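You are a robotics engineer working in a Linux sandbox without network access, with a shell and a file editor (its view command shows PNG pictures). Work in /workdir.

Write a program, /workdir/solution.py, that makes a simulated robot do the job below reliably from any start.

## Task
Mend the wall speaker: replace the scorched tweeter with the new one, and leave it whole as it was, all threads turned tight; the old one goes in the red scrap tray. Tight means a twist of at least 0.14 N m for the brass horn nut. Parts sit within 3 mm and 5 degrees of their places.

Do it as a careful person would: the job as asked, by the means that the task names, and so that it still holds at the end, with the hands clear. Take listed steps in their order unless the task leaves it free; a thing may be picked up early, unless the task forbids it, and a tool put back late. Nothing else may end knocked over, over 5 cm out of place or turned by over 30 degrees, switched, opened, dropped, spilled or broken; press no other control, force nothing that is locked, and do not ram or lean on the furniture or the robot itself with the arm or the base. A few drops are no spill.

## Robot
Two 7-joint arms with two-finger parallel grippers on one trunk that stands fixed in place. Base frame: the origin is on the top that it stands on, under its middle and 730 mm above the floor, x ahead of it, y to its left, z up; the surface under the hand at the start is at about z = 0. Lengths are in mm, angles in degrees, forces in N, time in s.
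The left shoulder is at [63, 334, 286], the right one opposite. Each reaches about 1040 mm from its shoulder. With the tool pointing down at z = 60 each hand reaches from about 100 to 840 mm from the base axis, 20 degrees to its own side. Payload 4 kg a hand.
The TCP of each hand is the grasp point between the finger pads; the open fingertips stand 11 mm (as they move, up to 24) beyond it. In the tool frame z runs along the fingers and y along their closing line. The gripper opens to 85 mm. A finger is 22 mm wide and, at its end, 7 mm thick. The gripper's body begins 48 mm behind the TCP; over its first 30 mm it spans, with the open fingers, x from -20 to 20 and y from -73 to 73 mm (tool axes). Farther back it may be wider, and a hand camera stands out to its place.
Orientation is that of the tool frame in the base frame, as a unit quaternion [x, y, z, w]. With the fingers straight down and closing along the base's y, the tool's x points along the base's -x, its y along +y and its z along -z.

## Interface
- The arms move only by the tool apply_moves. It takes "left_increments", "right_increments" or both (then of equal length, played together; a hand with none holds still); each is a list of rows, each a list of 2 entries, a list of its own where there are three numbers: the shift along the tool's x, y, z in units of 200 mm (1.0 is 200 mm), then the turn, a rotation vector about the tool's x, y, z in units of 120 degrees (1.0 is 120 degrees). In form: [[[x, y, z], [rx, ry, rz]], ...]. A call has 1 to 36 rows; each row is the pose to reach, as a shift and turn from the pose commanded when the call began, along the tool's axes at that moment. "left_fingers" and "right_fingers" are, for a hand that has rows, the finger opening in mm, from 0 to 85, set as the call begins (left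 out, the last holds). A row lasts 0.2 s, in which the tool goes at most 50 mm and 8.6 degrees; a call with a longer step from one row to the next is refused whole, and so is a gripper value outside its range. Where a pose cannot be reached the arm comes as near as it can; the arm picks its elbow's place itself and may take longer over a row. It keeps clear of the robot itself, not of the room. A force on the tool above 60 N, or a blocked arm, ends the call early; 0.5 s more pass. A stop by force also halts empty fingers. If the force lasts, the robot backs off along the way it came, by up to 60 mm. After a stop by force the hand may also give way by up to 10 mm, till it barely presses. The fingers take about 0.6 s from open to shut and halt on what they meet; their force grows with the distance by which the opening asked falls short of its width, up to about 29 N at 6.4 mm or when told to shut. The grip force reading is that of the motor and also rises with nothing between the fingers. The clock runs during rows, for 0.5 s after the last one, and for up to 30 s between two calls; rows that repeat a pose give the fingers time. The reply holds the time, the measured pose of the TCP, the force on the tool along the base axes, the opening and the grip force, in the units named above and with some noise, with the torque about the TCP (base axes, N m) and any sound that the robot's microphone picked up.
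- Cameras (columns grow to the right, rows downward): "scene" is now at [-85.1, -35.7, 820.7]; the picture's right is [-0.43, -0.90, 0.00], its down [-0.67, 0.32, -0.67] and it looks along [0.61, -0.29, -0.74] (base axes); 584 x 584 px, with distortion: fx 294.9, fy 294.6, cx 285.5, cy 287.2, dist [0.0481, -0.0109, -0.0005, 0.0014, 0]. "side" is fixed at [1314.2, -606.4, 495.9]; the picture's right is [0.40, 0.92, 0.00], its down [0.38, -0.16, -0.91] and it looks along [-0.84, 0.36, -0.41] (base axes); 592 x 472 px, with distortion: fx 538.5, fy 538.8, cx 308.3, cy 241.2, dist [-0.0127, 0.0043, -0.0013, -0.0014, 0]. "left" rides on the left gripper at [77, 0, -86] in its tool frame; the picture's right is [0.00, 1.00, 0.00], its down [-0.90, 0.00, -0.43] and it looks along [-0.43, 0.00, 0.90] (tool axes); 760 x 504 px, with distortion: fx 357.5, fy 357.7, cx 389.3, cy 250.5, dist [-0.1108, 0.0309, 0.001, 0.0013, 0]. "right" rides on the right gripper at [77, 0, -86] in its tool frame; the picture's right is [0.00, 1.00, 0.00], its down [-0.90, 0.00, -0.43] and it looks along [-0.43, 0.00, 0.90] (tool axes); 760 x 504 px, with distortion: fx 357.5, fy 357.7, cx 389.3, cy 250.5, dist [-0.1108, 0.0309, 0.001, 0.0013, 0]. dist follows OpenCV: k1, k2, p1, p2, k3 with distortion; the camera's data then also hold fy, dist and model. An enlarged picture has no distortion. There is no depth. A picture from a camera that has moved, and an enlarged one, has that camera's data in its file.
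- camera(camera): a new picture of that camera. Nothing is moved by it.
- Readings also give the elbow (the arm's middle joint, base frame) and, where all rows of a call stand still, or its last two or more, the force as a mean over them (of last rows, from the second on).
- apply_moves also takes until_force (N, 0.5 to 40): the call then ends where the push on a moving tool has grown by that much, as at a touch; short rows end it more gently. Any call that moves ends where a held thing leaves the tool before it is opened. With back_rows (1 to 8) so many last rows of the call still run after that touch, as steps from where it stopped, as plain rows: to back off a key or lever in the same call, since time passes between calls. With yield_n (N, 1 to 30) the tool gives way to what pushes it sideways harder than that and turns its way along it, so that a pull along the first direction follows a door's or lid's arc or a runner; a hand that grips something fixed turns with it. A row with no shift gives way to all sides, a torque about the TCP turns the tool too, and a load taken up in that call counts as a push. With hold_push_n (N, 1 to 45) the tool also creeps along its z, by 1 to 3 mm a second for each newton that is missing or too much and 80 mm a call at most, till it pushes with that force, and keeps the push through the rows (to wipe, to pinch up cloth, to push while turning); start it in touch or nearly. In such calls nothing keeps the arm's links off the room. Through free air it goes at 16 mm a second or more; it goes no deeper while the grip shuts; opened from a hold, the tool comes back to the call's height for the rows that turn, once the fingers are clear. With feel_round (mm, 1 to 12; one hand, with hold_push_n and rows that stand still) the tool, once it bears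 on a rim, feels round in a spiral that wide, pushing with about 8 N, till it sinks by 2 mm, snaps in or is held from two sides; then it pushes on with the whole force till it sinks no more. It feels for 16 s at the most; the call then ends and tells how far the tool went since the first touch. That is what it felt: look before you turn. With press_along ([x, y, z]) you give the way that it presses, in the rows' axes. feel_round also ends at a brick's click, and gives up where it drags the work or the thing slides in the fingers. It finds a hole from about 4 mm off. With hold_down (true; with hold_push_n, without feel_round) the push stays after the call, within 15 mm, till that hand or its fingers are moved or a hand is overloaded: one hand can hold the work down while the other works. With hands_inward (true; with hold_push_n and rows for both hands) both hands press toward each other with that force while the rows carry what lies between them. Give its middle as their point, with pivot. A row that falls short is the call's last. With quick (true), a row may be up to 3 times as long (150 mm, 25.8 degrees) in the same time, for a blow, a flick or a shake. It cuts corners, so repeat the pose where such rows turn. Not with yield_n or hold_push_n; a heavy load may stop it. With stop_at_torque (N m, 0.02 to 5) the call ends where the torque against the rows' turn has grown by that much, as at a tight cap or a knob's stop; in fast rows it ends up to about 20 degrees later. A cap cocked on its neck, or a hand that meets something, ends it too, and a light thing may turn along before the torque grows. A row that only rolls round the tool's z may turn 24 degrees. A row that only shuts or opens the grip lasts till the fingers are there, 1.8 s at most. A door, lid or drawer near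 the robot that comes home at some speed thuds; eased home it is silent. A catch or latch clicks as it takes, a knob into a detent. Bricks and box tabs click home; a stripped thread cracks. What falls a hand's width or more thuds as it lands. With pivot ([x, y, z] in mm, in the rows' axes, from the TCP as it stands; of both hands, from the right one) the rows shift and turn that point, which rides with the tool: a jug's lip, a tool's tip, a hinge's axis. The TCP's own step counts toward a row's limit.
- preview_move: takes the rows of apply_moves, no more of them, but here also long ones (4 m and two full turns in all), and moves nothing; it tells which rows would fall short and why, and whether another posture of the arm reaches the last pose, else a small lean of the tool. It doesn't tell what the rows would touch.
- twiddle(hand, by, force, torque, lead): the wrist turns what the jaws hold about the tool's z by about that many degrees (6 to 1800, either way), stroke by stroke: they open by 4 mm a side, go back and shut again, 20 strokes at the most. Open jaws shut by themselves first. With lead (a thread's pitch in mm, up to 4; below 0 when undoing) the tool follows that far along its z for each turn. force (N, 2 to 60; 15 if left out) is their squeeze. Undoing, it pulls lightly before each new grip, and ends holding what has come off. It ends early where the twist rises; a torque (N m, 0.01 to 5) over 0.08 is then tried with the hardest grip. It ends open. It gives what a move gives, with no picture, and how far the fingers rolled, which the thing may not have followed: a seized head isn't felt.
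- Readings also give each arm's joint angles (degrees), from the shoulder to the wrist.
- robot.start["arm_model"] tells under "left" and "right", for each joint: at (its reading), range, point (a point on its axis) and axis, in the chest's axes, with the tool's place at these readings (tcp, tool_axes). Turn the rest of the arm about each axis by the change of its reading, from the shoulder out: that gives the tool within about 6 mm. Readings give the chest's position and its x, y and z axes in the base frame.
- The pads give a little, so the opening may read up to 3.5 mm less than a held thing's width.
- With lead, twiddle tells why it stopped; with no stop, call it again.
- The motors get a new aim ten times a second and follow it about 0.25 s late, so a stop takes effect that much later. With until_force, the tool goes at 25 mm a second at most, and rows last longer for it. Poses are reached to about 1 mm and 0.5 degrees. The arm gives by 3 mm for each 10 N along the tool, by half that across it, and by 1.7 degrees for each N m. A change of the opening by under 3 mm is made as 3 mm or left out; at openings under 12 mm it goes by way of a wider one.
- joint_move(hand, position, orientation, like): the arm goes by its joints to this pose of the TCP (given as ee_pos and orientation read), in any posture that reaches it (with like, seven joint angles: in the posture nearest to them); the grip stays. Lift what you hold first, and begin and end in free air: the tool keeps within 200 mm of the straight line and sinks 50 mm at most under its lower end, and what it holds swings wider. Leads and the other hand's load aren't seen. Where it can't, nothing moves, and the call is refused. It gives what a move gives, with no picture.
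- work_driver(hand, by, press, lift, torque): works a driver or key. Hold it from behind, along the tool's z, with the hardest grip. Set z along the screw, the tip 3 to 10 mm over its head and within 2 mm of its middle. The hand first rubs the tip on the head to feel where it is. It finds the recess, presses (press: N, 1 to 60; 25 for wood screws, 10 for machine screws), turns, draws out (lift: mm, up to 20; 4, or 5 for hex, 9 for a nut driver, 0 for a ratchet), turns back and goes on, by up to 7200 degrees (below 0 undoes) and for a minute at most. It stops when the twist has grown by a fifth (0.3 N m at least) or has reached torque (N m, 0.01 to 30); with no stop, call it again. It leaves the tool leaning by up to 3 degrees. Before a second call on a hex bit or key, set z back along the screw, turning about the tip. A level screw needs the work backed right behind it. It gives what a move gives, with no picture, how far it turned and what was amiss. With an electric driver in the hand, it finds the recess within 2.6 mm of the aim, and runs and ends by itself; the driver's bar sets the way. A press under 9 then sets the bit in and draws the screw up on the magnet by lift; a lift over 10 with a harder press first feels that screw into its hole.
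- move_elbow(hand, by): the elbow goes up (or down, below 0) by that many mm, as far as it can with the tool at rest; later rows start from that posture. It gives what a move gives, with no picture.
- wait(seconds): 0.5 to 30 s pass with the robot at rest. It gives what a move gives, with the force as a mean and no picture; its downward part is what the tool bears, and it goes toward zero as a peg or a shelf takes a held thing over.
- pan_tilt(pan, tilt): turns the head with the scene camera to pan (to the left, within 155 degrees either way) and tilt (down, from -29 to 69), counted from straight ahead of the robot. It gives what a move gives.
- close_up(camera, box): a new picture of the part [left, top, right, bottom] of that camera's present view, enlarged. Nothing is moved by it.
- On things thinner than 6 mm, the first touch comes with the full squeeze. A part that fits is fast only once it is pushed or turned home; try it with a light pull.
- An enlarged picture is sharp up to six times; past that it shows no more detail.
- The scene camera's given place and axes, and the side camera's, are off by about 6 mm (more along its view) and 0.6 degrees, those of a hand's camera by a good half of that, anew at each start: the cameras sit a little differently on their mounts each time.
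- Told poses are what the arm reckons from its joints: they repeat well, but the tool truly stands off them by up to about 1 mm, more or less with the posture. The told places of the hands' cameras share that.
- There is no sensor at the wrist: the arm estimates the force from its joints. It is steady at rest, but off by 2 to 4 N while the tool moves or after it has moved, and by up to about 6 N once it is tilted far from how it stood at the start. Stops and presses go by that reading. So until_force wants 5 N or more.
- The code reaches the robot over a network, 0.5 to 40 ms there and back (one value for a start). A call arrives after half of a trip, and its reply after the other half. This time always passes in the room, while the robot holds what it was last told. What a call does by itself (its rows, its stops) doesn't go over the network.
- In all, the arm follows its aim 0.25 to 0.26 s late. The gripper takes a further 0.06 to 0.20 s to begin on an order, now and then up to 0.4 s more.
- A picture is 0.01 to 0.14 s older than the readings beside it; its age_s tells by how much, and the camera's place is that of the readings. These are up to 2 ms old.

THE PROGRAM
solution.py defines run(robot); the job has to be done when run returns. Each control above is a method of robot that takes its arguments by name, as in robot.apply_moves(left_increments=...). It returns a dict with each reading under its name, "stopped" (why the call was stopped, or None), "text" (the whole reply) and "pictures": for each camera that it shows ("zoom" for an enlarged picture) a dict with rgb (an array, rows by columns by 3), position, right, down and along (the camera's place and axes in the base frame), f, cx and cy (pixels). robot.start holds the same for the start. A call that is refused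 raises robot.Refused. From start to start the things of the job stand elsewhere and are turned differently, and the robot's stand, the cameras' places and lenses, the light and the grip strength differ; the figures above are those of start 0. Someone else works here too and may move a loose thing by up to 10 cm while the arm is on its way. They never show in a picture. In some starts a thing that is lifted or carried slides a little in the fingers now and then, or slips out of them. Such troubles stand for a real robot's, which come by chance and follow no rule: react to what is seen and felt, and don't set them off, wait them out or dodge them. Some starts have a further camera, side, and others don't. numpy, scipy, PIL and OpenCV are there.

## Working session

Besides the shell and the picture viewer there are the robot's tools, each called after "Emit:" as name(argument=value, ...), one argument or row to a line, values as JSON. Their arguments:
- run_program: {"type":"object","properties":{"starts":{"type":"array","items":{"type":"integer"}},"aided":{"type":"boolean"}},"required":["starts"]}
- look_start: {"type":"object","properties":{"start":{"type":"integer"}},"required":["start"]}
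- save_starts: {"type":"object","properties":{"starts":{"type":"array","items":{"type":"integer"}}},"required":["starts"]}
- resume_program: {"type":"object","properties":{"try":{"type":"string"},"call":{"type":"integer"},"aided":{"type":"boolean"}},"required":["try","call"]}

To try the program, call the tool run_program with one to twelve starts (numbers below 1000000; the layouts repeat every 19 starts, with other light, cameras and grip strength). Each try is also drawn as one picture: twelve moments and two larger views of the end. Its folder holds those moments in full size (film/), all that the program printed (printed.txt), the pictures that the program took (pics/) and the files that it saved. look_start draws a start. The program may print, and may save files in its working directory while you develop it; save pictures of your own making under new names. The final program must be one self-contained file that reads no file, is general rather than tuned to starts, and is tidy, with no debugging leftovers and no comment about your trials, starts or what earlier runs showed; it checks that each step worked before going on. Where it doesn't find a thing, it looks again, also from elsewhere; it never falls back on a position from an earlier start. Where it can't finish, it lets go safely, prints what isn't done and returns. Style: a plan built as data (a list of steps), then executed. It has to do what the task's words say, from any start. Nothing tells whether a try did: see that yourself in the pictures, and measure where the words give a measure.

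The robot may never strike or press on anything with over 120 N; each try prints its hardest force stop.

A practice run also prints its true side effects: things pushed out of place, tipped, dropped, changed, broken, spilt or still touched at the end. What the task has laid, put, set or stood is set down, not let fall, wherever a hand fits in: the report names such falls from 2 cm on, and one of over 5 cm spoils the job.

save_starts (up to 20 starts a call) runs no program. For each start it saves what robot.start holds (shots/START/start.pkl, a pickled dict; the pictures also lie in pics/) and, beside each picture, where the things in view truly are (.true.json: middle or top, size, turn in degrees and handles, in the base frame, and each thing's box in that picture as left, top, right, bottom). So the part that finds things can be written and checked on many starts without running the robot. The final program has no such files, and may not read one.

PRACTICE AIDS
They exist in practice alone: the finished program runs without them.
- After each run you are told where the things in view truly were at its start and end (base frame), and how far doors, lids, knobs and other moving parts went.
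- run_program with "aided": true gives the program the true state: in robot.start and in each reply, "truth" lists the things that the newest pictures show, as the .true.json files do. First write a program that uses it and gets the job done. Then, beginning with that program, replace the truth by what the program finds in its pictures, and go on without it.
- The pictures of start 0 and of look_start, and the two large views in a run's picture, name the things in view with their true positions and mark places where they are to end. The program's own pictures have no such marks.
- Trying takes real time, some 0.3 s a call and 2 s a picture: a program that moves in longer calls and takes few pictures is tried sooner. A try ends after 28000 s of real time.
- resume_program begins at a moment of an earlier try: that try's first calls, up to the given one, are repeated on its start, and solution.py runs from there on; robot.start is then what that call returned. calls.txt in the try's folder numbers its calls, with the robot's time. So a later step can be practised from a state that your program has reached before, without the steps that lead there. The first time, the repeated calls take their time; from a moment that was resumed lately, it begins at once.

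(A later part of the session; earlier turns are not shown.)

```bash
cd /workdir; cat > /tmp/summ.py <<'E'
import json,glob,pickle,numpy as np
from PIL import Image
for s in range(19):
    st=pickle.load(open(f'shots/{s}/start.pkl','rb'))
    print('---',s,list(st['pictures']),st['left_ee_pos'],st['right_ee_pos'],st.get('chest position'), st.get('head pan, tilt'))
    seen={}
    for f in glob.glob(f'shots/{s}/pics/*.true.json'):
        for t in json.load(open(f))['things']:
            seen[(t['name'],tuple(t.get('centre',t.get('top'))))]=t
    for k,t in sorted(seen.items()):
        print('   ',k,t['size'],t['yaw'],t.get('foot_top_z'))
st=pickle.load(open(f'shots/0/start.pkl','rb'))
for k,v in st.items():
    if k!='pictures': print(k,v)
print({k:(v if k!='rgb' else v.shape) for k,v in st['pictures']['left'].items()})
ims=[Image.open(f'shots/{s}/pics/000_scene.png').resize((480,480)) for s in range(19)]
for j in range(2):
    W=Image.new('RGB',(480*4,480*3))
    for i,im in enumerate(ims[j*12:j*12+12]): W.paste(im,(480*(i%4),480*(i//4)))
    W.save(f'/tmp/scenes{j}.png')
E
python3 /tmp/summ.py
```

```text
--- 0 ['scene', 'right', 'left', 'side'] [543.0, -16.7, 308.4] [406.3, -477.5, 380.1] [0.1, -0.1, 285.8] [-25.5, 47.7]
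    ('brass horn nut', (581.0, -440.0, 110.0)) [22.0, 22.0, 23.0] 135.0 [98.0, 121.0]
    ('brass horn nut', (649.0, -372.0, 110.0)) [22.0, 22.0, 23.0] 135.0 [98.0, 121.0]
    ('horn plate', (615.0, -406.0, 90.0)) [54.0, 118.0, 39.0] 135.0 [70.0, 109.0]
    ('horn scrap', (408.0, -271.0, 14.0)) [114.0, 94.0] 135.0 None
    ('new tweeter', (801.0, -387.0, 29.0)) [52.0, 52.0, 38.0] 81.0 [10.0, 48.0]
    ('red scrap tray', (408.0, -271.0, 25.0)) [120.0, 100.0, 30.0] 135.0 [10.0, 40.0]
    ('repair work board', (581.0, -479.0, 20.0)) [760.0, 530.0, 40.0] 135.0 [0.0, 40.0]
    ('scorched tweeter', (615.0, -406.0, 73.0)) [52.0, 52.0, 38.0] 135.0 [54.0, 92.0]
    ('speaker leaflet', (466.0, -595.0, 173.0)) [420.0, 193.0, 265.0] 135.0 [40.0, 305.0]
    ('tweeter guard', (615.0, -406.0, 98.0)) [54.0, 152.0, 73.0] 135.0 [61.0, 134.0]
    ('tweeter spacer ring', (615.0, -406.0, 88.0)) [52.0, 52.0, 11.0] 135.0 [82.0, 93.0]
    ('wall speaker', (663.0, -454.0, 61.0)) [250.0, 170.0, 101.0] 135.0 [10.0, 111.0]
--- 1 ['scene', 'right', 'left', 'side'] [542.8, -3.0, 307.8] [390.1, -491.4, 318.0] [-0.1, 0.1, 285.7] [-29.6, 42.7]
    ('brass horn nut', (581.0, -440.0, 110.0)) [22.0, 22.0, 23.0] 135.0 [98.0, 121.0]
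    ('brass horn nut', (649.0, -372.0, 110.0)) [22.0, 22.0, 23.0] 135.0 [98.0, 121.0]
    ('horn plate', (615.0, -406.0, 90.0)) [54.0, 118.0, 39.0] 135.0 [70.0, 109.0]
    ('horn scrap', (408.0, -271.0, 14.0)) [114.0, 94.0] 135.0 None
    ('new tweeter', (898.0, -623.0, 29.0)) [52.0, 52.0, 38.0] -169.0 [10.0, 48.0]
    ('red scrap tray', (408.0, -271.0, 25.0)) [120.0, 100.0, 30.0] 135.0 [10.0, 40.0]
    ('repair work board', (581.0, -479.0, 20.0)) [760.0, 530.0, 40.0] 135.0 [0.0, 40.0]
    ('scorched tweeter', (615.0, -406.0, 73.0)) [52.0, 52.0, 38.0] 135.0 [54.0, 92.0]
    ('speaker leaflet', (466.0, -595.0, 173.0)) [420.0, 193.0, 265.0] 135.0 [40.0, 305.0]
    ('tweeter guard', (615.0, -406.0, 98.0)) [54.0, 152.0, 73.0] 135.0 [61.0, 134.0]
    ('tweeter spacer ring', (615.0, -406.0, 88.0)) [52.0, 52.0, 11.0] 135.0 [82.0, 93.0]
    ('wall speaker', (663.0, -454.0, 61.0)) [250.0, 170.0, 101.0] 135.0 [10.0, 111.0]
--- 2 ['scene', 'right', 'left', 'side'] [459.6, -15.8, 365.9] [274.3, -369.0, 273.7] [-0.1, 0.2, 285.6] [-17.6, 42.5]
    ('brass horn nut', (581.0, -440.0, 110.0)) [22.0, 22.0, 23.0] 135.0 [98.0, 121.0]
    ('brass horn nut', (649.0, -372.0, 110.0)) [22.0, 22.0, 23.0] 135.0 [98.0, 121.0]
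    ('horn plate', (615.0, -406.0, 90.0)) [54.0, 118.0, 39.0] 135.0 [70.0, 109.0]
    ('horn scrap', (408.0, -271.0, 14.0)) [114.0, 94.0] 135.0 None
    ('new tweeter', (910.0, -657.0, 29.0)) [52.0, 52.0, 38.0] 5.0 [10.0, 48.0]
    ('red scrap tray', (408.0, -271.0, 25.0)) [120.0, 100.0, 30.0] 135.0 [10.0, 40.0]
    ('repair work board', (581.0, -479.0, 20.0)) [760.0, 530.0, 40.0] 135.0 [0.0, 40.0]
    ('scorched tweeter', (615.0, -406.0, 73.0)) [52.0, 52.0, 38.0] 135.0 [54.0, 92.0]
    ('speaker leaflet', (466.0, -595.0, 173.0)) [420.0, 193.0, 265.0] 135.0 [40.0, 305.0]
    ('tweeter guard', (615.0, -406.0, 98.0)) [54.0, 152.0, 73.0] 135.0 [61.0, 134.0]
    ('tweeter spacer ring', (615.0, -406.0, 88.0)) [52.0, 52.0, 11.0] 135.0 [82.0, 93.0]
--- 3 ['scene', 'right', 'left', 'side'] [452.4, -83.2, 253.6] [482.9, -519.7, 321.8] [0.0, -0.2, 285.8] [-19.3, 47.8]
    ('brass horn nut', (581.0, -441.0, 110.0)) [22.0, 22.0, 23.0] 135.0 [98.0, 121.0]
    ('brass horn nut', (648.0, -373.0, 110.0)) [22.0, 22.0, 23.0] 135.0 [98.0, 121.0]
    ('horn plate', (614.0, -407.0, 90.0)) [54.0, 118.0, 39.0] 135.0 [70.0, 109.0]
    ('horn scrap', (408.0, -271.0, 14.0)) [114.0, 94.0] 135.0 None
    ('new tweeter', (764.0, -603.0, 29.0)) [52.0, 52.0, 38.0] 23.0 [10.0, 48.0]
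    ('red scrap tray', (408.0, -271.0, 25.0)) [120.0, 100.0, 30.0] 135.0 [10.0, 40.0]
    ('repair work board', (581.0, -479.0, 20.0)) [760.0, 530.0, 40.0] 135.0 [0.0, 40.0]
    ('scorched tweeter', (614.0, -407.0, 73.0)) [52.0, 52.0, 38.0] 135.0 [54.0, 92.0]
    ('speaker leaflet', (465.0, -595.0, 173.0)) [420.0, 193.0, 265.0] 135.0 [40.0, 305.0]
    ('tweeter guard', (614.0, -407.0, 98.0)) [54.0, 152.0, 73.0] 135.0 [61.0, 134.0]
    ('tweeter spacer ring', (614.0, -407.0, 88.0)) [52.0, 52.0, 11.0] 135.0 [82.0, 93.0]
    ('wall speaker', (663.0, -455.0, 61.0)) [250.0, 170.0, 101.0] 135.0 [10.0, 111.0]
--- 4 ['scene', 'right', 'left', 'side'] [368.4, -74.4, 320.5] [441.5, -524.3, 327.1] [-0.0, 0.0, 285.7] [-18.0, 47.7]
    ('brass horn nut', (581.0, -440.0, 110.0)) [22.0, 22.0, 23.0] 135.0 [98.0, 121.0]
    ('brass horn nut', (649.0, -372.0, 110.0)) [22.0, 22.0, 23.0] 135.0 [98.0, 121.0]
    ('horn plate', (615.0, -406.0, 90.0)) [54.0, 118.0, 39.0] 135.0 [70.0, 109.0]
    ('horn scrap', (408.0, -271.0, 14.0)) [114.0, 94.0] 135.0 None
    ('new tweeter', (879.0, -543.0, 29.0)) [52.0, 52.0, 38.0] 100.0 [10.0, 48.0]
    ('red scrap tray', (408.0, -271.0, 25.0)) [120.0, 100.0, 30.0] 135.0 [10.0, 40.0]
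    ('repair work board', (581.0, -479.0, 20.0)) [760.0, 530.0, 40.0] 135.0 [0.0, 40.0]
    ('scorched tweeter', (615.0, -406.0, 73.0)) [52.0, 52.0, 38.0] 135.0 [54.0, 92.0]
    ('speaker leaflet', (466.0, -595.0, 173.0)) [420.0, 193.0, 265.0] 135.0 [40.0, 305.0]
    ('tweeter guard', (615.0, -406.0, 98.0)) [54.0, 152.0, 73.0] 135.0 [61.0, 134.0]
    ('tweeter spacer ring', (615.0, -406.0, 88.0)) [52.0, 52.0, 11.0] 135.0 [82.0, 93.0]
    ('wall speaker', (663.0, -454.0, 61.0)) [250.0, 170.0, 101.0] 135.0 [10.0, 111.0]
--- 5 ['scene', 'right', 'left', 'side'] [457.3, -38.8, 383.4] [275.9, -368.0, 309.9] [0.0, 0.0, 285.8] [-25.3, 40.4]
    ('brass horn nut', (581.0, -440.0, 110.0)) [22.0, 22.0, 23.0] 135.0 [98.0, 121.0]
    ('brass horn nut', (649.0, -372.0, 110.0)) [22.0, 22.0, 23.0] 135.0 [98.0, 121.0]
    ('horn plate', (615.0, -406.0, 90.0)) [54.0, 118.0, 39.0] 135.0 [70.0, 109.0]
    ('horn scrap', (408.0, -271.0, 14.0)) [114.0, 94.0] 135.0 None
    ('new tweeter', (754.0, -341.0, 29.0)) [52.0, 52.0, 38.0] -160.0 [10.0, 48.0]
    ('red scrap tray', (408.0, -271.0, 25.0)) [120.0, 100.0, 30.0] 135.0 [10.0, 40.0]
    ('repair work board', (581.0, -479.0, 20.0)) [760.0, 530.0, 40.0] 135.0 [0.0, 40.0]
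    ('scorched tweeter', (615.0, -406.0, 73.0)) [52.0, 52.0, 38.0] 135.0 [54.0, 92.0]
    ('speaker leaflet', (466.0, -595.0, 173.0)) [420.0, 193.0, 265.0] 135.0 [40.0, 305.0]
    ('tweeter guard', (615.0, -406.0, 98.0)) [54.0, 152.0, 73.0] 135.0 [61.0, 134.0]
    ('tweeter spacer ring', (615.0, -406.0, 88.0)) [52.0, 52.0, 11.0] 135.0 [82.0, 93.0]
--- 6 ['scene', 'right', 'left', 'side'] [459.4, -16.8, 360.0] [424.1, -460.3, 349.2] [-0.1, -0.1, 285.7] [-28.2, 46.7]
    ('brass horn nut', (581.0, -440.0, 110.0)) [22.0, 22.0, 23.0] 135.0 [98.0, 121.0]
    ('brass horn nut', (649.0, -372.0, 110.0)) [22.0, 22.0, 23.0] 135.0 [98.0, 121.0]
    ('horn plate', (615.0, -406.0, 90.0)) [54.0, 118.0, 39.0] 135.0 [70.0, 109.0]
    ('horn scrap', (408.0, -271.0, 14.0)) [114.0, 94.0] 135.0 None
    ('new tweeter', (926.0, -560.0, 29.0)) [52.0, 52.0, 38.0] 151.0 [10.0, 48.0]
    ('red scrap tray', (408.0, -271.0, 25.0)) [120.0, 100.0, 30.0] 135.0 [10.0, 40.0]
    ('repair work board', (581.0, -479.0, 20.0)) [760.0, 530.0, 40.0] 135.0 [0.0, 40.0]
    ('scorched tweeter', (615.0, -406.0, 73.0)) [52.0, 52.0, 38.0] 135.0 [54.0, 92.0]
    ('speaker leaflet', (466.0, -595.0, 173.0)) [420.0, 193.0, 265.0] 135.0 [40.0, 305.0]
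    ('tweeter guard', (615.0, -406.0, 98.0)) [54.0, 152.0, 73.0] 135.0 [61.0, 134.0]
    ('tweeter spacer ring', (615.0, -406.0, 88.0)) [52.0, 52.0, 11.0] 135.0 [82.0, 93.0]
    ('wall speaker', (663.0, -454.0, 61.0)) [250.0, 170.0, 101.0] 135.0 [10.0, 111.0]
--- 7 ['scene', 'right', 'left', 'side'] [459.7, -4.9, 383.3] [410.5, -517.2, 378.8] [0.1, 0.2, 285.8] [-19.8, 45.6]
    ('brass horn nut', (581.0, -440.0, 110.0)) [22.0, 22.0, 23.0] 135.0 [98.0, 121.0]
    ('brass horn nut', (649.0, -372.0, 110.0)) [22.0, 22.0, 23.0] 135.0 [98.0, 121.0]
    ('horn plate', (615.0, -406.0, 90.0)) [54.0, 118.0, 39.0] 135.0 [70.0, 109.0]
    ('horn scrap', (408.0, -271.0, 14.0)) [114.0, 94.0] 135.0 None
    ('new tweeter', (926.0, -563.0, 29.0)) [52.0, 52.0, 38.0] 63.0 [10.0, 48.0]
    ('red scrap tray', (408.0, -271.0, 25.0)) [120.0, 100.0, 30.0] 135.0 [10.0, 40.0]
    ('repair work board', (581.0, -479.0, 20.0)) [760.0, 530.0, 40.0] 135.0 [0.0, 40.0]
    ('scorched tweeter', (615.0, -406.0, 73.0)) [52.0, 52.0, 38.0] 135.0 [54.0, 92.0]
    ('speaker leaflet', (466.0, -595.0, 173.0)) [420.0, 193.0, 265.0] 135.0 [40.0, 305.0]
    ('tweeter guard', (615.0, -406.0, 98.0)) [54.0, 152.0, 73.0] 135.0 [61.0, 134.0]
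    ('tweeter spacer ring', (615.0, -406.0, 88.0)) [52.0, 52.0, 11.0] 135.0 [82.0, 93.0]
    ('wall speaker', (663.0, -454.0, 61.0)) [250.0, 170.0, 101.0] 135.0 [10.0, 111.0]
--- 8 ['scene', 'right', 'left', 'side'] [451.0, -90.3, 310.3] [404.7, -587.9, 274.8] [0.1, 0.0, 285.8] [-23.2, 46.2]
    ('brass horn nut', (581.0, -440.0, 110.0)) [22.0, 22.0, 23.0] 135.0 [98.0, 121.0]
    ('brass horn nut', (649.0, -372.0, 110.0)) [22.0, 22.0, 23.0] 135.0 [98.0, 121.0]
    ('horn plate', (615.0, -406.0, 90.0)) [54.0, 118.0, 39.0] 135.0 [70.0, 109.0]
    ('horn scrap', (408.0, -271.0, 14.0)) [114.0, 94.0] 135.0 None
    ('new tweeter', (780.0, -658.0, 29.0)) [52.0, 52.0, 38.0] 15.0 [10.0, 48.0]
    ('red scrap tray', (408.0, -271.0, 25.0)) [120.0, 100.0, 30.0] 135.0 [10.0, 40.0]
    ('repair work board', (581.0, -479.0, 20.0)) [760.0, 530.0, 40.0] 135.0 [0.0, 40.0]
    ('scorched tweeter', (615.0, -406.0, 73.0)) [52.0, 52.0, 38.0] 135.0 [54.0, 92.0]
    ('speaker leaflet', (468.0, -590.0, 173.0)) [420.0, 193.0, 265.0] 137.0 [40.0, 305.0]
    ('tweeter guard', (615.0, -406.0, 98.0)) [54.0, 152.0, 73.0] 135.0 [61.0, 134.0]
    ('tweeter spacer ring', (615.0, -406.0, 88.0)) [52.0, 52.0, 11.0] 135.0 [82.0, 93.0]
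    ('wall speaker', (663.0, -454.0, 61.0)) [250.0, 170.0, 101.0] 135.0 [10.0, 111.0]
--- 9 ['scene', 'right', 'left', 'side'] [370.3, -66.7, 383.5] [397.9, -485.0, 363.4] [-0.0, 0.1, 285.9] [-42.7, 55.8]
    ('brass horn nut', (581.0, -440.0, 110.0)) [22.0, 22.0, 23.0] 135.0 [98.0, 121.0]
    ('brass horn nut', (649.0, -372.0, 110.0)) [22.0, 22.0, 23.0] 135.0 [98.0, 121.0]
    ('horn plate', (615.0, -406.0, 90.0)) [54.0, 118.0, 39.0] 135.0 [70.0, 109.0]
    ('horn scrap', (408.0, -271.0, 14.0)) [114.0, 94.0] 135.0 None
    ('new tweeter', (834.0, -658.0, 29.0)) [52.0, 52.0, 38.0] -59.0 [10.0, 48.0]
    ('red scrap tray', (408.0, -271.0, 25.0)) [120.0, 100.0, 30.0] 135.0 [10.0, 40.0]
    ('repair work board', (581.0, -479.0, 20.0)) [760.0, 530.0, 40.0] 135.0 [0.0, 40.0]
    ('scorched tweeter', (615.0, -406.0, 73.0)) [52.0, 52.0, 38.0] 135.0 [54.0, 92.0]
    ('speaker leaflet', (466.0, -595.0, 173.0)) [420.0, 193.0, 265.0] 135.0 [40.0, 305.0]
    ('tweeter guard', (615.0, -406.0, 98.0)) [54.0, 152.0, 73.0] 135.0 [61.0, 134.0]
    ('tweeter spacer ring', (615.0, -406.0, 88.0)) [52.0, 52.0, 11.0] 135.0 [82.0, 93.0]
    ('wall speaker', (663.0, -454.0, 61.0)) [250.0, 170.0, 101.0] 135.0 [10.0, 111.0]
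--- 10 ['scene', 'right', 'left', 'side'] [542.4, -30.7, 303.7] [387.7, -492.0, 276.2] [0.1, -0.1, 285.8] [-37.4, 41.8]
    ('brass horn nut', (581.0, -440.0, 110.0)) [22.0, 22.0, 23.0] 135.0 [98.0, 121.0]
    ('brass horn nut', (649.0, -372.0, 110.0)) [22.0, 22.0, 23.0] 135.0 [98.0, 121.0]
    ('horn plate', (615.0, -406.0, 90.0)) [54.0, 118.0, 39.0] 135.0 [70.0, 109.0]
    ('horn scrap', (408.0, -271.0, 14.0)) [114.0, 94.0] 135.0 None
    ('new tweeter', (837.0, -633.0, 29.0)) [52.0, 52.0, 38.0] -57.0 [10.0, 48.0]
    ('red scrap tray', (408.0, -271.0, 25.0)) [120.0, 100.0, 30.0] 135.0 [10.0, 40.0]
    ('repair work board', (581.0, -479.0, 20.0)) [760.0, 530.0, 40.0] 135.0 [0.0, 40.0]
    ('scorched tweeter', (615.0, -406.0, 73.0)) [52.0, 52.0, 38.0] 135.0 [54.0, 92.0]
    ('speaker leaflet', (466.0, -595.0, 173.0)) [420.0, 193.0, 265.0] 135.0 [40.0, 305.0]
    ('tweeter guard', (615.0, -406.0, 98.0)) [54.0, 152.0, 73.0] 135.0 [61.0, 134.0]
    ('tweeter spacer ring', (615.0, -406.0, 88.0)) [52.0, 52.0, 11.0] 135.0 [82.0, 93.0]
    ('wall speaker', (663.0, -454.0, 61.0)) [250.0, 170.0, 101.0] 135.0 [10.0, 111.0]
--- 11 ['scene', 'right', 'left', 'side'] [459.4, -30.3, 384.0] [363.8, -517.9, 349.0] [0.1, -0.1, 285.9] [-31.1, 41.7]
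    ('brass horn nut', (616.0, -476.0, 110.0)) [22.0, 22.0, 23.0] 135.0 [98.0, 121.0]
    ('brass horn nut', (684.0, -408.0, 110.0)) [22.0, 22.0, 23.0] 135.0 [98.0, 121.0]
    ('horn plate', (650.0, -442.0, 90.0)) [54.0, 118.0, 39.0] 135.0 [70.0, 109.0]
    ('horn scrap', (443.0, -306.0, 14.0)) [114.0, 94.0] 135.0 None
    ('new tweeter', (784.0, -691.0, 29.0)) [52.0, 52.0, 38.0] 115.0 [10.0, 48.0]
    ('red scrap tray', (443.0, -306.0, 25.0)) [120.0, 100.0, 30.0] 135.0 [10.0, 40.0]
    ('repair work board', (617.0, -515.0, 20.0)) [760.0, 530.0, 40.0] 135.0 [0.0, 40.0]
    ('scorched tweeter', (650.0, -442.0, 73.0)) [52.0, 52.0, 38.0] 135.0 [54.0, 92.0]
    ('speaker leaflet', (501.0, -630.0, 173.0)) [420.0, 193.0, 265.0] 135.0 [40.0, 305.0]
    ('tweeter guard', (650.0, -442.0, 98.0)) [54.0, 152.0, 73.0] 135.0 [61.0, 134.0]
    ('tweeter spacer ring', (650.0, -442.0, 88.0)) [52.0, 52.0, 11.0] 135.0 [82.0, 93.0]
--- 12 ['scene', 'right', 'left', 'side'] [455.9, -57.1, 371.0] [406.5, -477.5, 331.1] [0.0, 0.1, 285.7] [-24.9, 47.9]
    ('brass horn nut', (581.0, -440.0, 110.0)) [22.0, 22.0, 23.0] 135.0 [98.0, 121.0]
    ('brass horn nut', (649.0, -372.0, 110.0)) [22.0, 22.0, 23.0] 135.0 [98.0, 121.0]
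    ('horn plate', (615.0, -406.0, 90.0)) [54.0, 118.0, 39.0] 135.0 [70.0, 109.0]
    ('horn scrap', (408.0, -271.0, 14.0)) [114.0, 94.0] 135.0 None
    ('new tweeter', (800.0, -575.0, 29.0)) [52.0, 52.0, 38.0] 91.0 [10.0, 48.0]
    ('red scrap tray', (408.0, -271.0, 25.0)) [120.0, 100.0, 30.0] 135.0 [10.0, 40.0]
    ('repair work board', (581.0, -479.0, 20.0)) [760.0, 530.0, 40.0] 135.0 [0.0, 40.0]
    ('scorched tweeter', (615.0, -406.0, 73.0)) [52.0, 52.0, 38.0] 135.0 [54.0, 92.0]
    ('speaker leaflet', (466.0, -595.0, 173.0)) [420.0, 193.0, 265.0] 135.0 [40.0, 305.0]
    ('tweeter guard', (615.0, -406.0, 98.0)) [54.0, 152.0, 73.0] 135.0 [61.0, 134.0]
    ('tweeter spacer ring', (615.0, -406.0, 88.0)) [52.0, 52.0, 11.0] 135.0 [82.0, 93.0]
    ('wall speaker', (663.0, -454.0, 61.0)) [250.0, 170.0, 101.0] 135.0 [10.0, 111.0]
--- 13 ['scene', 'right', 'left', 'side'] [455.0, -71.2, 364.4] [442.6, -516.4, 332.0] [0.0, 0.0, 285.8] [-27.5, 44.6]
    ('brass horn nut', (581.0, -440.0, 110.0)) [22.0, 22.0, 23.0] 135.0 [98.0, 121.0]
    ('brass horn nut', (649.0, -372.0, 110.0)) [22.0, 22.0, 23.0] 135.0 [98.0, 121.0]
    ('horn plate', (615.0, -406.0, 90.0)) [54.0, 118.0, 39.0] 135.0 [70.0, 109.0]
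    ('horn scrap', (408.0, -271.0, 14.0)) [114.0, 94.0] 135.0 None
    ('new tweeter', (898.0, -559.0, 29.0)) [52.0, 52.0, 38.0] 179.0 [10.0, 48.0]
    ('red scrap tray', (408.0, -271.0, 25.0)) [120.0, 100.0, 30.0] 135.0 [10.0, 40.0]
    ('repair work board', (581.0, -479.0, 20.0)) [760.0, 530.0, 40.0] 135.0 [0.0, 40.0]
    ('scorched tweeter', (615.0, -406.0, 73.0)) [52.0, 52.0, 38.0] 135.0 [54.0, 92.0]
    ('speaker leaflet', (466.0, -595.0, 173.0)) [420.0, 193.0, 265.0] 135.0 [40.0, 305.0]
    ('tweeter guard', (615.0, -406.0, 98.0)) [54.0, 152.0, 73.0] 135.0 [61.0, 134.0]
    ('tweeter spacer ring', (615.0, -406.0, 88.0)) [52.0, 52.0, 11.0] 135.0 [82.0, 93.0]
    ('wall speaker', (663.0, -454.0, 61.0)) [250.0, 170.0, 101.0] 135.0 [10.0, 111.0]
--- 14 ['scene', 'right', 'left', 'side'] [459.5, -15.2, 378.7] [422.1, -623.1, 285.9] [0.0, -0.1, 285.8] [-17.5, 47.6]
    ('brass horn nut', (581.0, -440.0, 110.0)) [22.0, 22.0, 23.0] 135.0 [98.0, 121.0]
    ('brass horn nut', (649.0, -372.0, 110.0)) [22.0, 22.0, 23.0] 135.0 [98.0, 121.0]
    ('horn plate', (615.0, -406.0, 90.0)) [54.0, 118.0, 39.0] 135.0 [70.0, 109.0]
    ('horn scrap', (408.0, -271.0, 14.0)) [114.0, 94.0] 135.0 None
    ('new tweeter', (887.0, -575.0, 29.0)) [52.0, 52.0, 38.0] 136.0 [10.0, 48.0]
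    ('red scrap tray', (408.0, -271.0, 25.0)) [120.0, 100.0, 30.0] 135.0 [10.0, 40.0]
    ('repair work board', (581.0, -479.0, 20.0)) [760.0, 530.0, 40.0] 135.0 [0.0, 40.0]
    ('scorched tweeter', (615.0, -406.0, 73.0)) [52.0, 52.0, 38.0] 135.0 [54.0, 92.0]
    ('speaker leaflet', (464.0, -600.0, 173.0)) [420.0, 193.0, 265.0] 137.0 [40.0, 305.0]
    ('tweeter guard', (615.0, -406.0, 98.0)) [54.0, 152.0, 73.0] 135.0 [61.0, 134.0]
    ('tweeter spacer ring', (615.0, -406.0, 88.0)) [52.0, 52.0, 11.0] 135.0 [82.0, 93.0]
    ('wall speaker', (663.0, -454.0, 61.0)) [250.0, 170.0, 101.0] 135.0 [10.0, 111.0]
--- 15 ['scene', 'right', 'left', 'side'] [460.4, -12.0, 360.8] [367.2, -522.3, 350.9] [-0.0, -0.1, 285.9] [-11.5, 44.4]
    ('brass horn nut', (581.0, -440.0, 110.0)) [22.0, 22.0, 23.0] 135.0 [98.0, 121.0]
    ('brass horn nut', (649.0, -372.0, 110.0)) [22.0, 22.0, 23.0] 135.0 [98.0, 121.0]
    ('horn plate', (615.0, -406.0, 90.0)) [54.0, 118.0, 39.0] 135.0 [70.0, 109.0]
    ('horn scrap', (408.0, -271.0, 14.0)) [114.0, 94.0] 135.0 None
    ('new tweeter', (874.0, -676.0, 29.0)) [52.0, 52.0, 38.0] -164.0 [10.0, 48.0]
    ('red scrap tray', (408.0, -271.0, 25.0)) [120.0, 100.0, 30.0] 135.0 [10.0, 40.0]
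    ('repair work board', (581.0, -479.0, 20.0)) [760.0, 530.0, 40.0] 135.0 [0.0, 40.0]
    ('scorched tweeter', (615.0, -406.0, 73.0)) [52.0, 52.0, 38.0] 135.0 [54.0, 92.0]
    ('speaker leaflet', (466.0, -595.0, 173.0)) [420.0, 193.0, 265.0] 135.0 [40.0, 305.0]
    ('tweeter guard', (615.0, -406.0, 98.0)) [54.0, 152.0, 73.0] 135.0 [61.0, 134.0]
    ('tweeter spacer ring', (615.0, -406.0, 88.0)) [52.0, 52.0, 11.0] 135.0 [82.0, 93.0]
    ('wall speaker', (663.0, -454.0, 61.0)) [250.0, 170.0, 101.0] 135.0 [10.0, 111.0]
--- 16 ['scene', 'right', 'left', 'side'] [543.2, -18.4, 286.5] [498.8, -537.2, 301.0] [-0.1, -0.2, 286.0] [-15.5, 54.6]
    ('brass horn nut', (581.0, -441.0, 110.0)) [22.0, 22.0, 23.0] 135.0 [98.0, 121.0]
    ('brass horn nut', (648.0, -373.0, 110.0)) [22.0, 22.0, 23.0] 135.0 [98.0, 121.0]
    ('horn plate', (614.0, -407.0, 90.0)) [54.0, 118.0, 39.0] 135.0 [70.0, 109.0]
    ('horn scrap', (408.0, -271.0, 14.0)) [114.0, 94.0] 135.0 None
    ('new tweeter', (786.0, -685.0, 29.0)) [52.0, 52.0, 38.0] 72.0 [10.0, 48.0]
    ('red scrap tray', (408.0, -271.0, 25.0)) [120.0, 100.0, 30.0] 135.0 [10.0, 40.0]
    ('repair work board', (581.0, -479.0, 20.0)) [760.0, 530.0, 40.0] 135.0 [0.0, 40.0]
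    ('scorched tweeter', (614.0, -407.0, 73.0)) [52.0, 52.0, 38.0] 135.0 [54.0, 92.0]
    ('speaker leaflet', (465.0, -595.0, 173.0)) [420.0, 193.0, 265.0] 135.0 [40.0, 305.0]
    ('tweeter guard', (614.0, -407.0, 98.0)) [54.0, 152.0, 73.0] 135.0 [61.0, 134.0]
    ('tweeter spacer ring', (614.0, -407.0, 88.0)) [52.0, 52.0, 11.0] 135.0 [82.0, 93.0]
    ('wall speaker', (663.0, -455.0, 61.0)) [250.0, 170.0, 101.0] 135.0 [10.0, 111.0]
--- 17 ['scene', 'right', 'left', 'side'] [459.3, -30.1, 384.0] [383.1, -572.1, 381.2] [0.1, 0.0, 285.7] [-27.1, 36.4]
    ('brass horn nut', (616.0, -476.0, 110.0)) [22.0, 22.0, 23.0] 135.0 [98.0, 121.0]
    ('brass horn nut', (684.0, -408.0, 110.0)) [22.0, 22.0, 23.0] 135.0 [98.0, 121.0]
    ('horn plate', (650.0, -442.0, 90.0)) [54.0, 118.0, 39.0] 135.0 [70.0, 109.0]
    ('horn scrap', (443.0, -306.0, 14.0)) [114.0, 94.0] 135.0 None
    ('new tweeter', (912.0, -542.0, 29.0)) [52.0, 52.0, 38.0] 126.0 [10.0, 48.0]
    ('repair work board', (617.0, -515.0, 20.0)) [760.0, 530.0, 40.0] 135.0 [0.0, 40.0]
    ('scorched tweeter', (650.0, -442.0, 73.0)) [52.0, 52.0, 38.0] 135.0 [54.0, 92.0]
    ('speaker leaflet', (501.0, -630.0, 173.0)) [420.0, 193.0, 265.0] 135.0 [40.0, 305.0]
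    ('tweeter guard', (650.0, -442.0, 98.0)) [54.0, 152.0, 73.0] 135.0 [61.0, 134.0]
    ('tweeter spacer ring', (650.0, -442.0, 88.0)) [52.0, 52.0, 11.0] 135.0 [82.0, 93.0]
--- 18 ['scene', 'right', 'left', 'side'] [457.2, -50.7, 383.6] [468.2, -552.0, 292.8] [0.0, 0.0, 285.8] [-31.6, 41.7]
    ('brass horn nut', (581.0, -441.0, 110.0)) [22.0, 22.0, 23.0] 135.0 [98.0, 121.0]
    ('brass horn nut', (648.0, -373.0, 110.0)) [22.0, 22.0, 23.0] 135.0 [98.0, 121.0]
    ('horn plate', (614.0, -407.0, 90.0)) [54.0, 118.0, 39.0] 135.0 [70.0, 109.0]
    ('horn scrap', (408.0, -271.0, 14.0)) [114.0, 94.0] 135.0 None
    ('new tweeter', (822.0, -671.0, 29.0)) [52.0, 52.0, 38.0] 153.0 [10.0, 48.0]
    ('red scrap tray', (408.0, -271.0, 25.0)) [120.0, 100.0, 30.0] 135.0 [10.0, 40.0]
    ('repair work board', (581.0, -479.0, 20.0)) [760.0, 530.0, 40.0] 135.0 [0.0, 40.0]
    ('scorched tweeter', (614.0, -407.0, 73.0)) [52.0, 52.0, 38.0] 135.0 [54.0, 92.0]
    ('speaker leaflet', (465.0, -595.0, 173.0)) [420.0, 193.0, 265.0] 135.0 [40.0, 305.0]
    ('tweeter guard', (614.0, -407.0, 98.0)) [54.0, 152.0, 73.0] 135.0 [61.0, 134.0]
    ('tweeter spacer ring', (614.0, -407.0, 88.0)) [52.0, 52.0, 11.0] 135.0 [82.0, 93.0]
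    ('wall speaker', (663.0, -455.0, 61.0)) [250.0, 170.0, 101.0] 135.0 [10.0, 111.0]
stopped None
text time: 0.0
left_ee_pos: [543.0, -16.7, 308.4]
left_orientation: [0.0, 1.0, 0.0, 0.0]
left_contact_force: [0.0, 0.0, 0.0]
left_torque: [0.0, 0.0, 0.0]
left_opening: 85.2
left_gripper_force: 0.0
left_joint angles: [33.2, 42.1, -6.4, 44.6, 4.3, 93.5, 142.3]
left_elbow: [299.0, 180.0, 598.1]
right_ee_pos: [406.3, -477.5, 380.1]
right_orientation: [-0.002, 1.0, 0.0, 0.0]
right_contact_force: [0.0, 0.0, 0.0]
right_torque: [0.0, 0.0, 0.0]
right_opening: 85.2
right_gripper_force: 0.1
right_joint angles: [7.6, 9.0, 37.5, 84.8, -5.4, 88.1, -150.1]
right_elbow: [130.0, -326.9, 700.9]
chest position: [0.1, -0.1, 285.8]
chest axes: [[1.0, 0.0004, 0.0], [-0.0004, 1.0, 0.0], [0.0, 0.0, 1.0]]
head pan, tilt: [-25.5, 47.7]
time 0.0
left_ee_pos [543.0, -16.7, 308.4]
left_orientation [0.0, 1.0, 0.0, 0.0]
left_contact_force [0.0, 0.0, 0.0]
left_torque [0.0, 0.0, 0.0]
left_opening 85.2
left_gripper_force 0.0
left_joint angles [33.2, 42.1, -6.4, 44.6, 4.3, 93.5, 142.3]
left_elbow [299.0, 180.0, 598.1]
right_ee_pos [406.3, -477.5, 380.1]
right_orientation [-0.002, 1.0, 0.0, 0.0]
right_contact_force [0.0, 0.0, 0.0]
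right_torque [0.0, 0.0, 0.0]
right_opening 85.2
right_gripper_force 0.1
right_joint angles [7.6, 9.0, 37.5, 84.8, -5.4, 88.1, -150.1]
right_elbow [130.0, -326.9, 700.9]
chest position [0.1, -0.1, 285.8]
chest axes [[1.0, 0.0004, 0.0], [-0.0004, 1.0, 0.0], [0.0, 0.0, 1.0]]
head pan, tilt [-25.5, 47.7]
arm_model {'left': {'at': [33.19, 42.12, -6.42, 44.55, 4.33, 93.48, 142.28], 'range': [[-175.0, 175.0], [-126.0, 126.0], [-175.0, 175.0], [2.0, 145.0], [-175.0, 175.0], [-117.0, 117.0], [-175.0, 175.0]], 'point': [[60.0, 330.0, -128.3], [62.9, 334.5, 0.0], [184.5, 262.6, 156.1], [298.7, 180.3, 312.6], [459.3, 48.1, 325.8], [542.9, -16.7, 332.3], [542.9, -16.8, 164.8]], 'axis': [[0.0, 0.0, -1.0], [0.5475, 0.8368, 0.0], [0.5612, -0.3672, 0.7418], [0.6135, 0.7861, -0.075], [0.7897, -0.6104, 0.061], [0.6116, 0.7912, 0.0004], [0.0006, 0.0001, -1.0]], 'slides': [False, False, False, False, False, False, False], 'tcp': [543.0, -16.8, 22.8], 'tool_axes': [[-1.0, -0.0004, -0.0006], [-0.0004, 1.0, 0.0001], [0.0006, 0.0001, -1.0]]}, 'right': {'at': [7.57, 9.01, 37.47, 84.75, -5.45, 88.09, -150.12], 'range': [[-175.0, 175.0], [-126.0, 126.0], [-175.0, 175.0], [2.0, 145.0], [-175.0, 175.0], [-117.0, 117.0], [-175.0, 175.0]], 'point': [[60.0, -330.0, -128.3], [60.7, -335.3, 0.0], [94.2, -337.3, 207.8], [130.0, -327.5, 415.0], [314.0, -425.3, 407.4], [406.0, -477.7, 403.9], [406.0, -477.6, 236.4]], 'axis': [[0.0, 0.0, 1.0], [-0.1317, 0.9913, 0.0], [-0.1552, -0.0206, -0.9877], [0.4912, 0.8658, -0.0953], [-0.8677, 0.4959, 0.0335], [0.4962, 0.8682, -0.0004], [0.0003, 0.0003, 1.0]], 'slides': [False, False, False, False, False, False, False], 'tcp': [406.0, -477.6, 94.4], 'tool_axes': [[-1.0, -0.0024, 0.0003], [-0.0024, 1.0, -0.0003], [-0.0003, -0.0003, -1.0]]}}
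{'position': array([466.6, -16.7, 394.9]), 'right': array([-0.0016,  1.    ,  0.0013]), 'down': array([9.026e-01, 8.000e-04, 4.304e-01]), 'along': array([ 0.4304,  0.0018, -0.9026]), 'f': 357.5, 'cx': 389.3, 'cy': 250.5, 'fy': 357.7, 'dist': array([-0.1108,  0.0309,  0.001 ,  0.0013,  0.    ]), 'model': 'radial', 'age_s': 0.049, 'rgb': (504, 760, 3)}
```

View /tmp/scenes0.png

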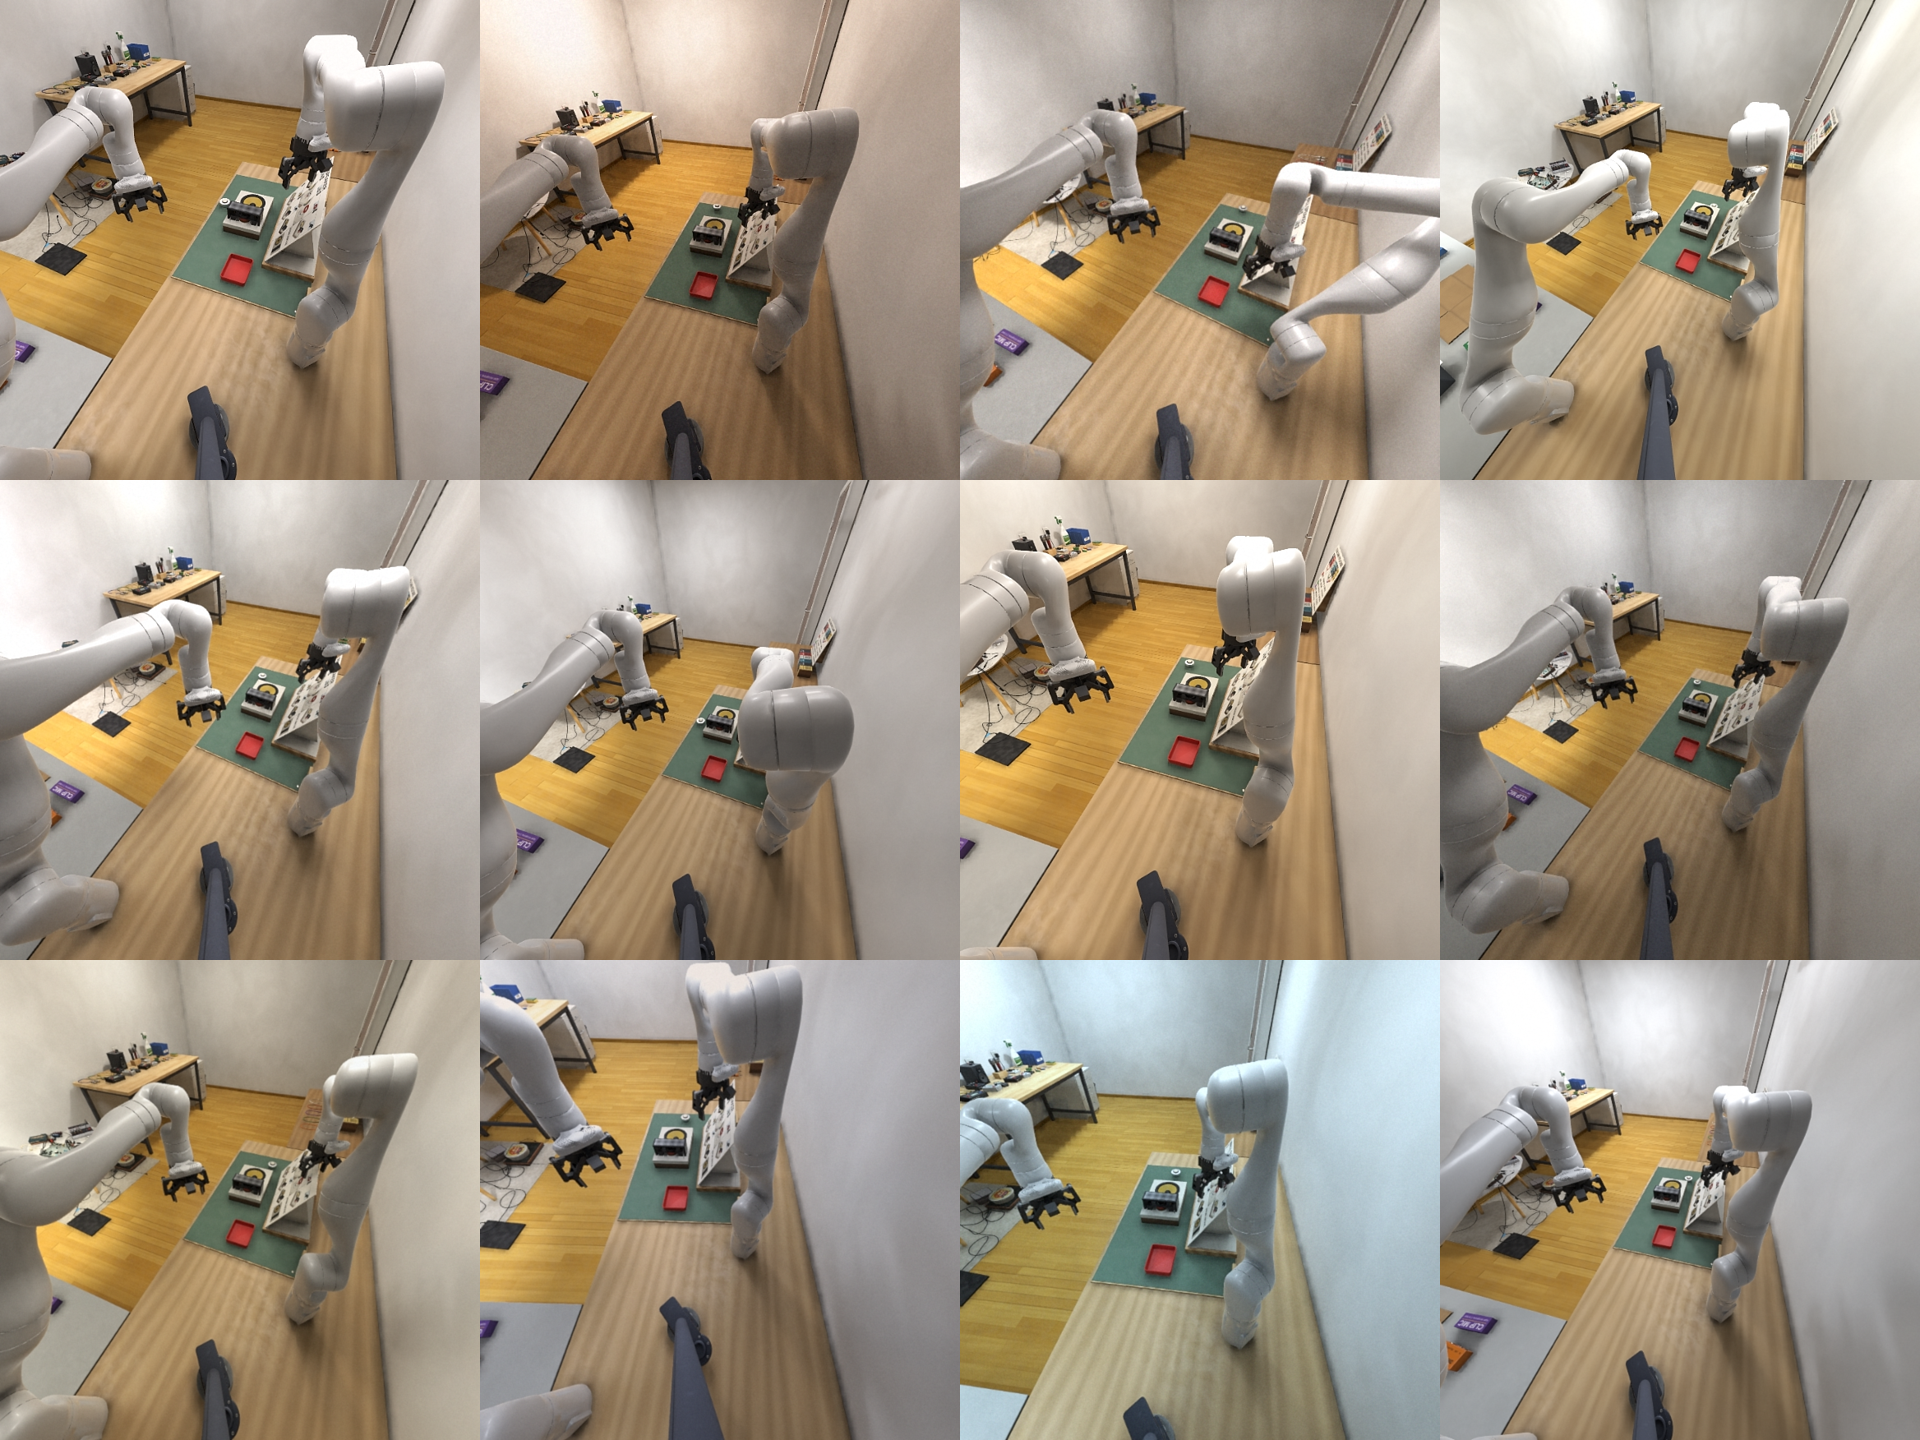

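```bash
cd /workdir; python3 -c "
from PIL import Image
for c in ['right','left','side']:
    ims=[Image.open(f'shots/{s}/pics/000_{c}.png') for s in range(9)]
    w,h=ims[0].size
    W=Image.new('RGB',(w*3,h*3))
    for i,im in enumerate(ims): W.paste(im,(w*(i%3),h*(i//3)))
    W.save(f'/tmp/{c}.png')
"
```

```text
(no output)
```

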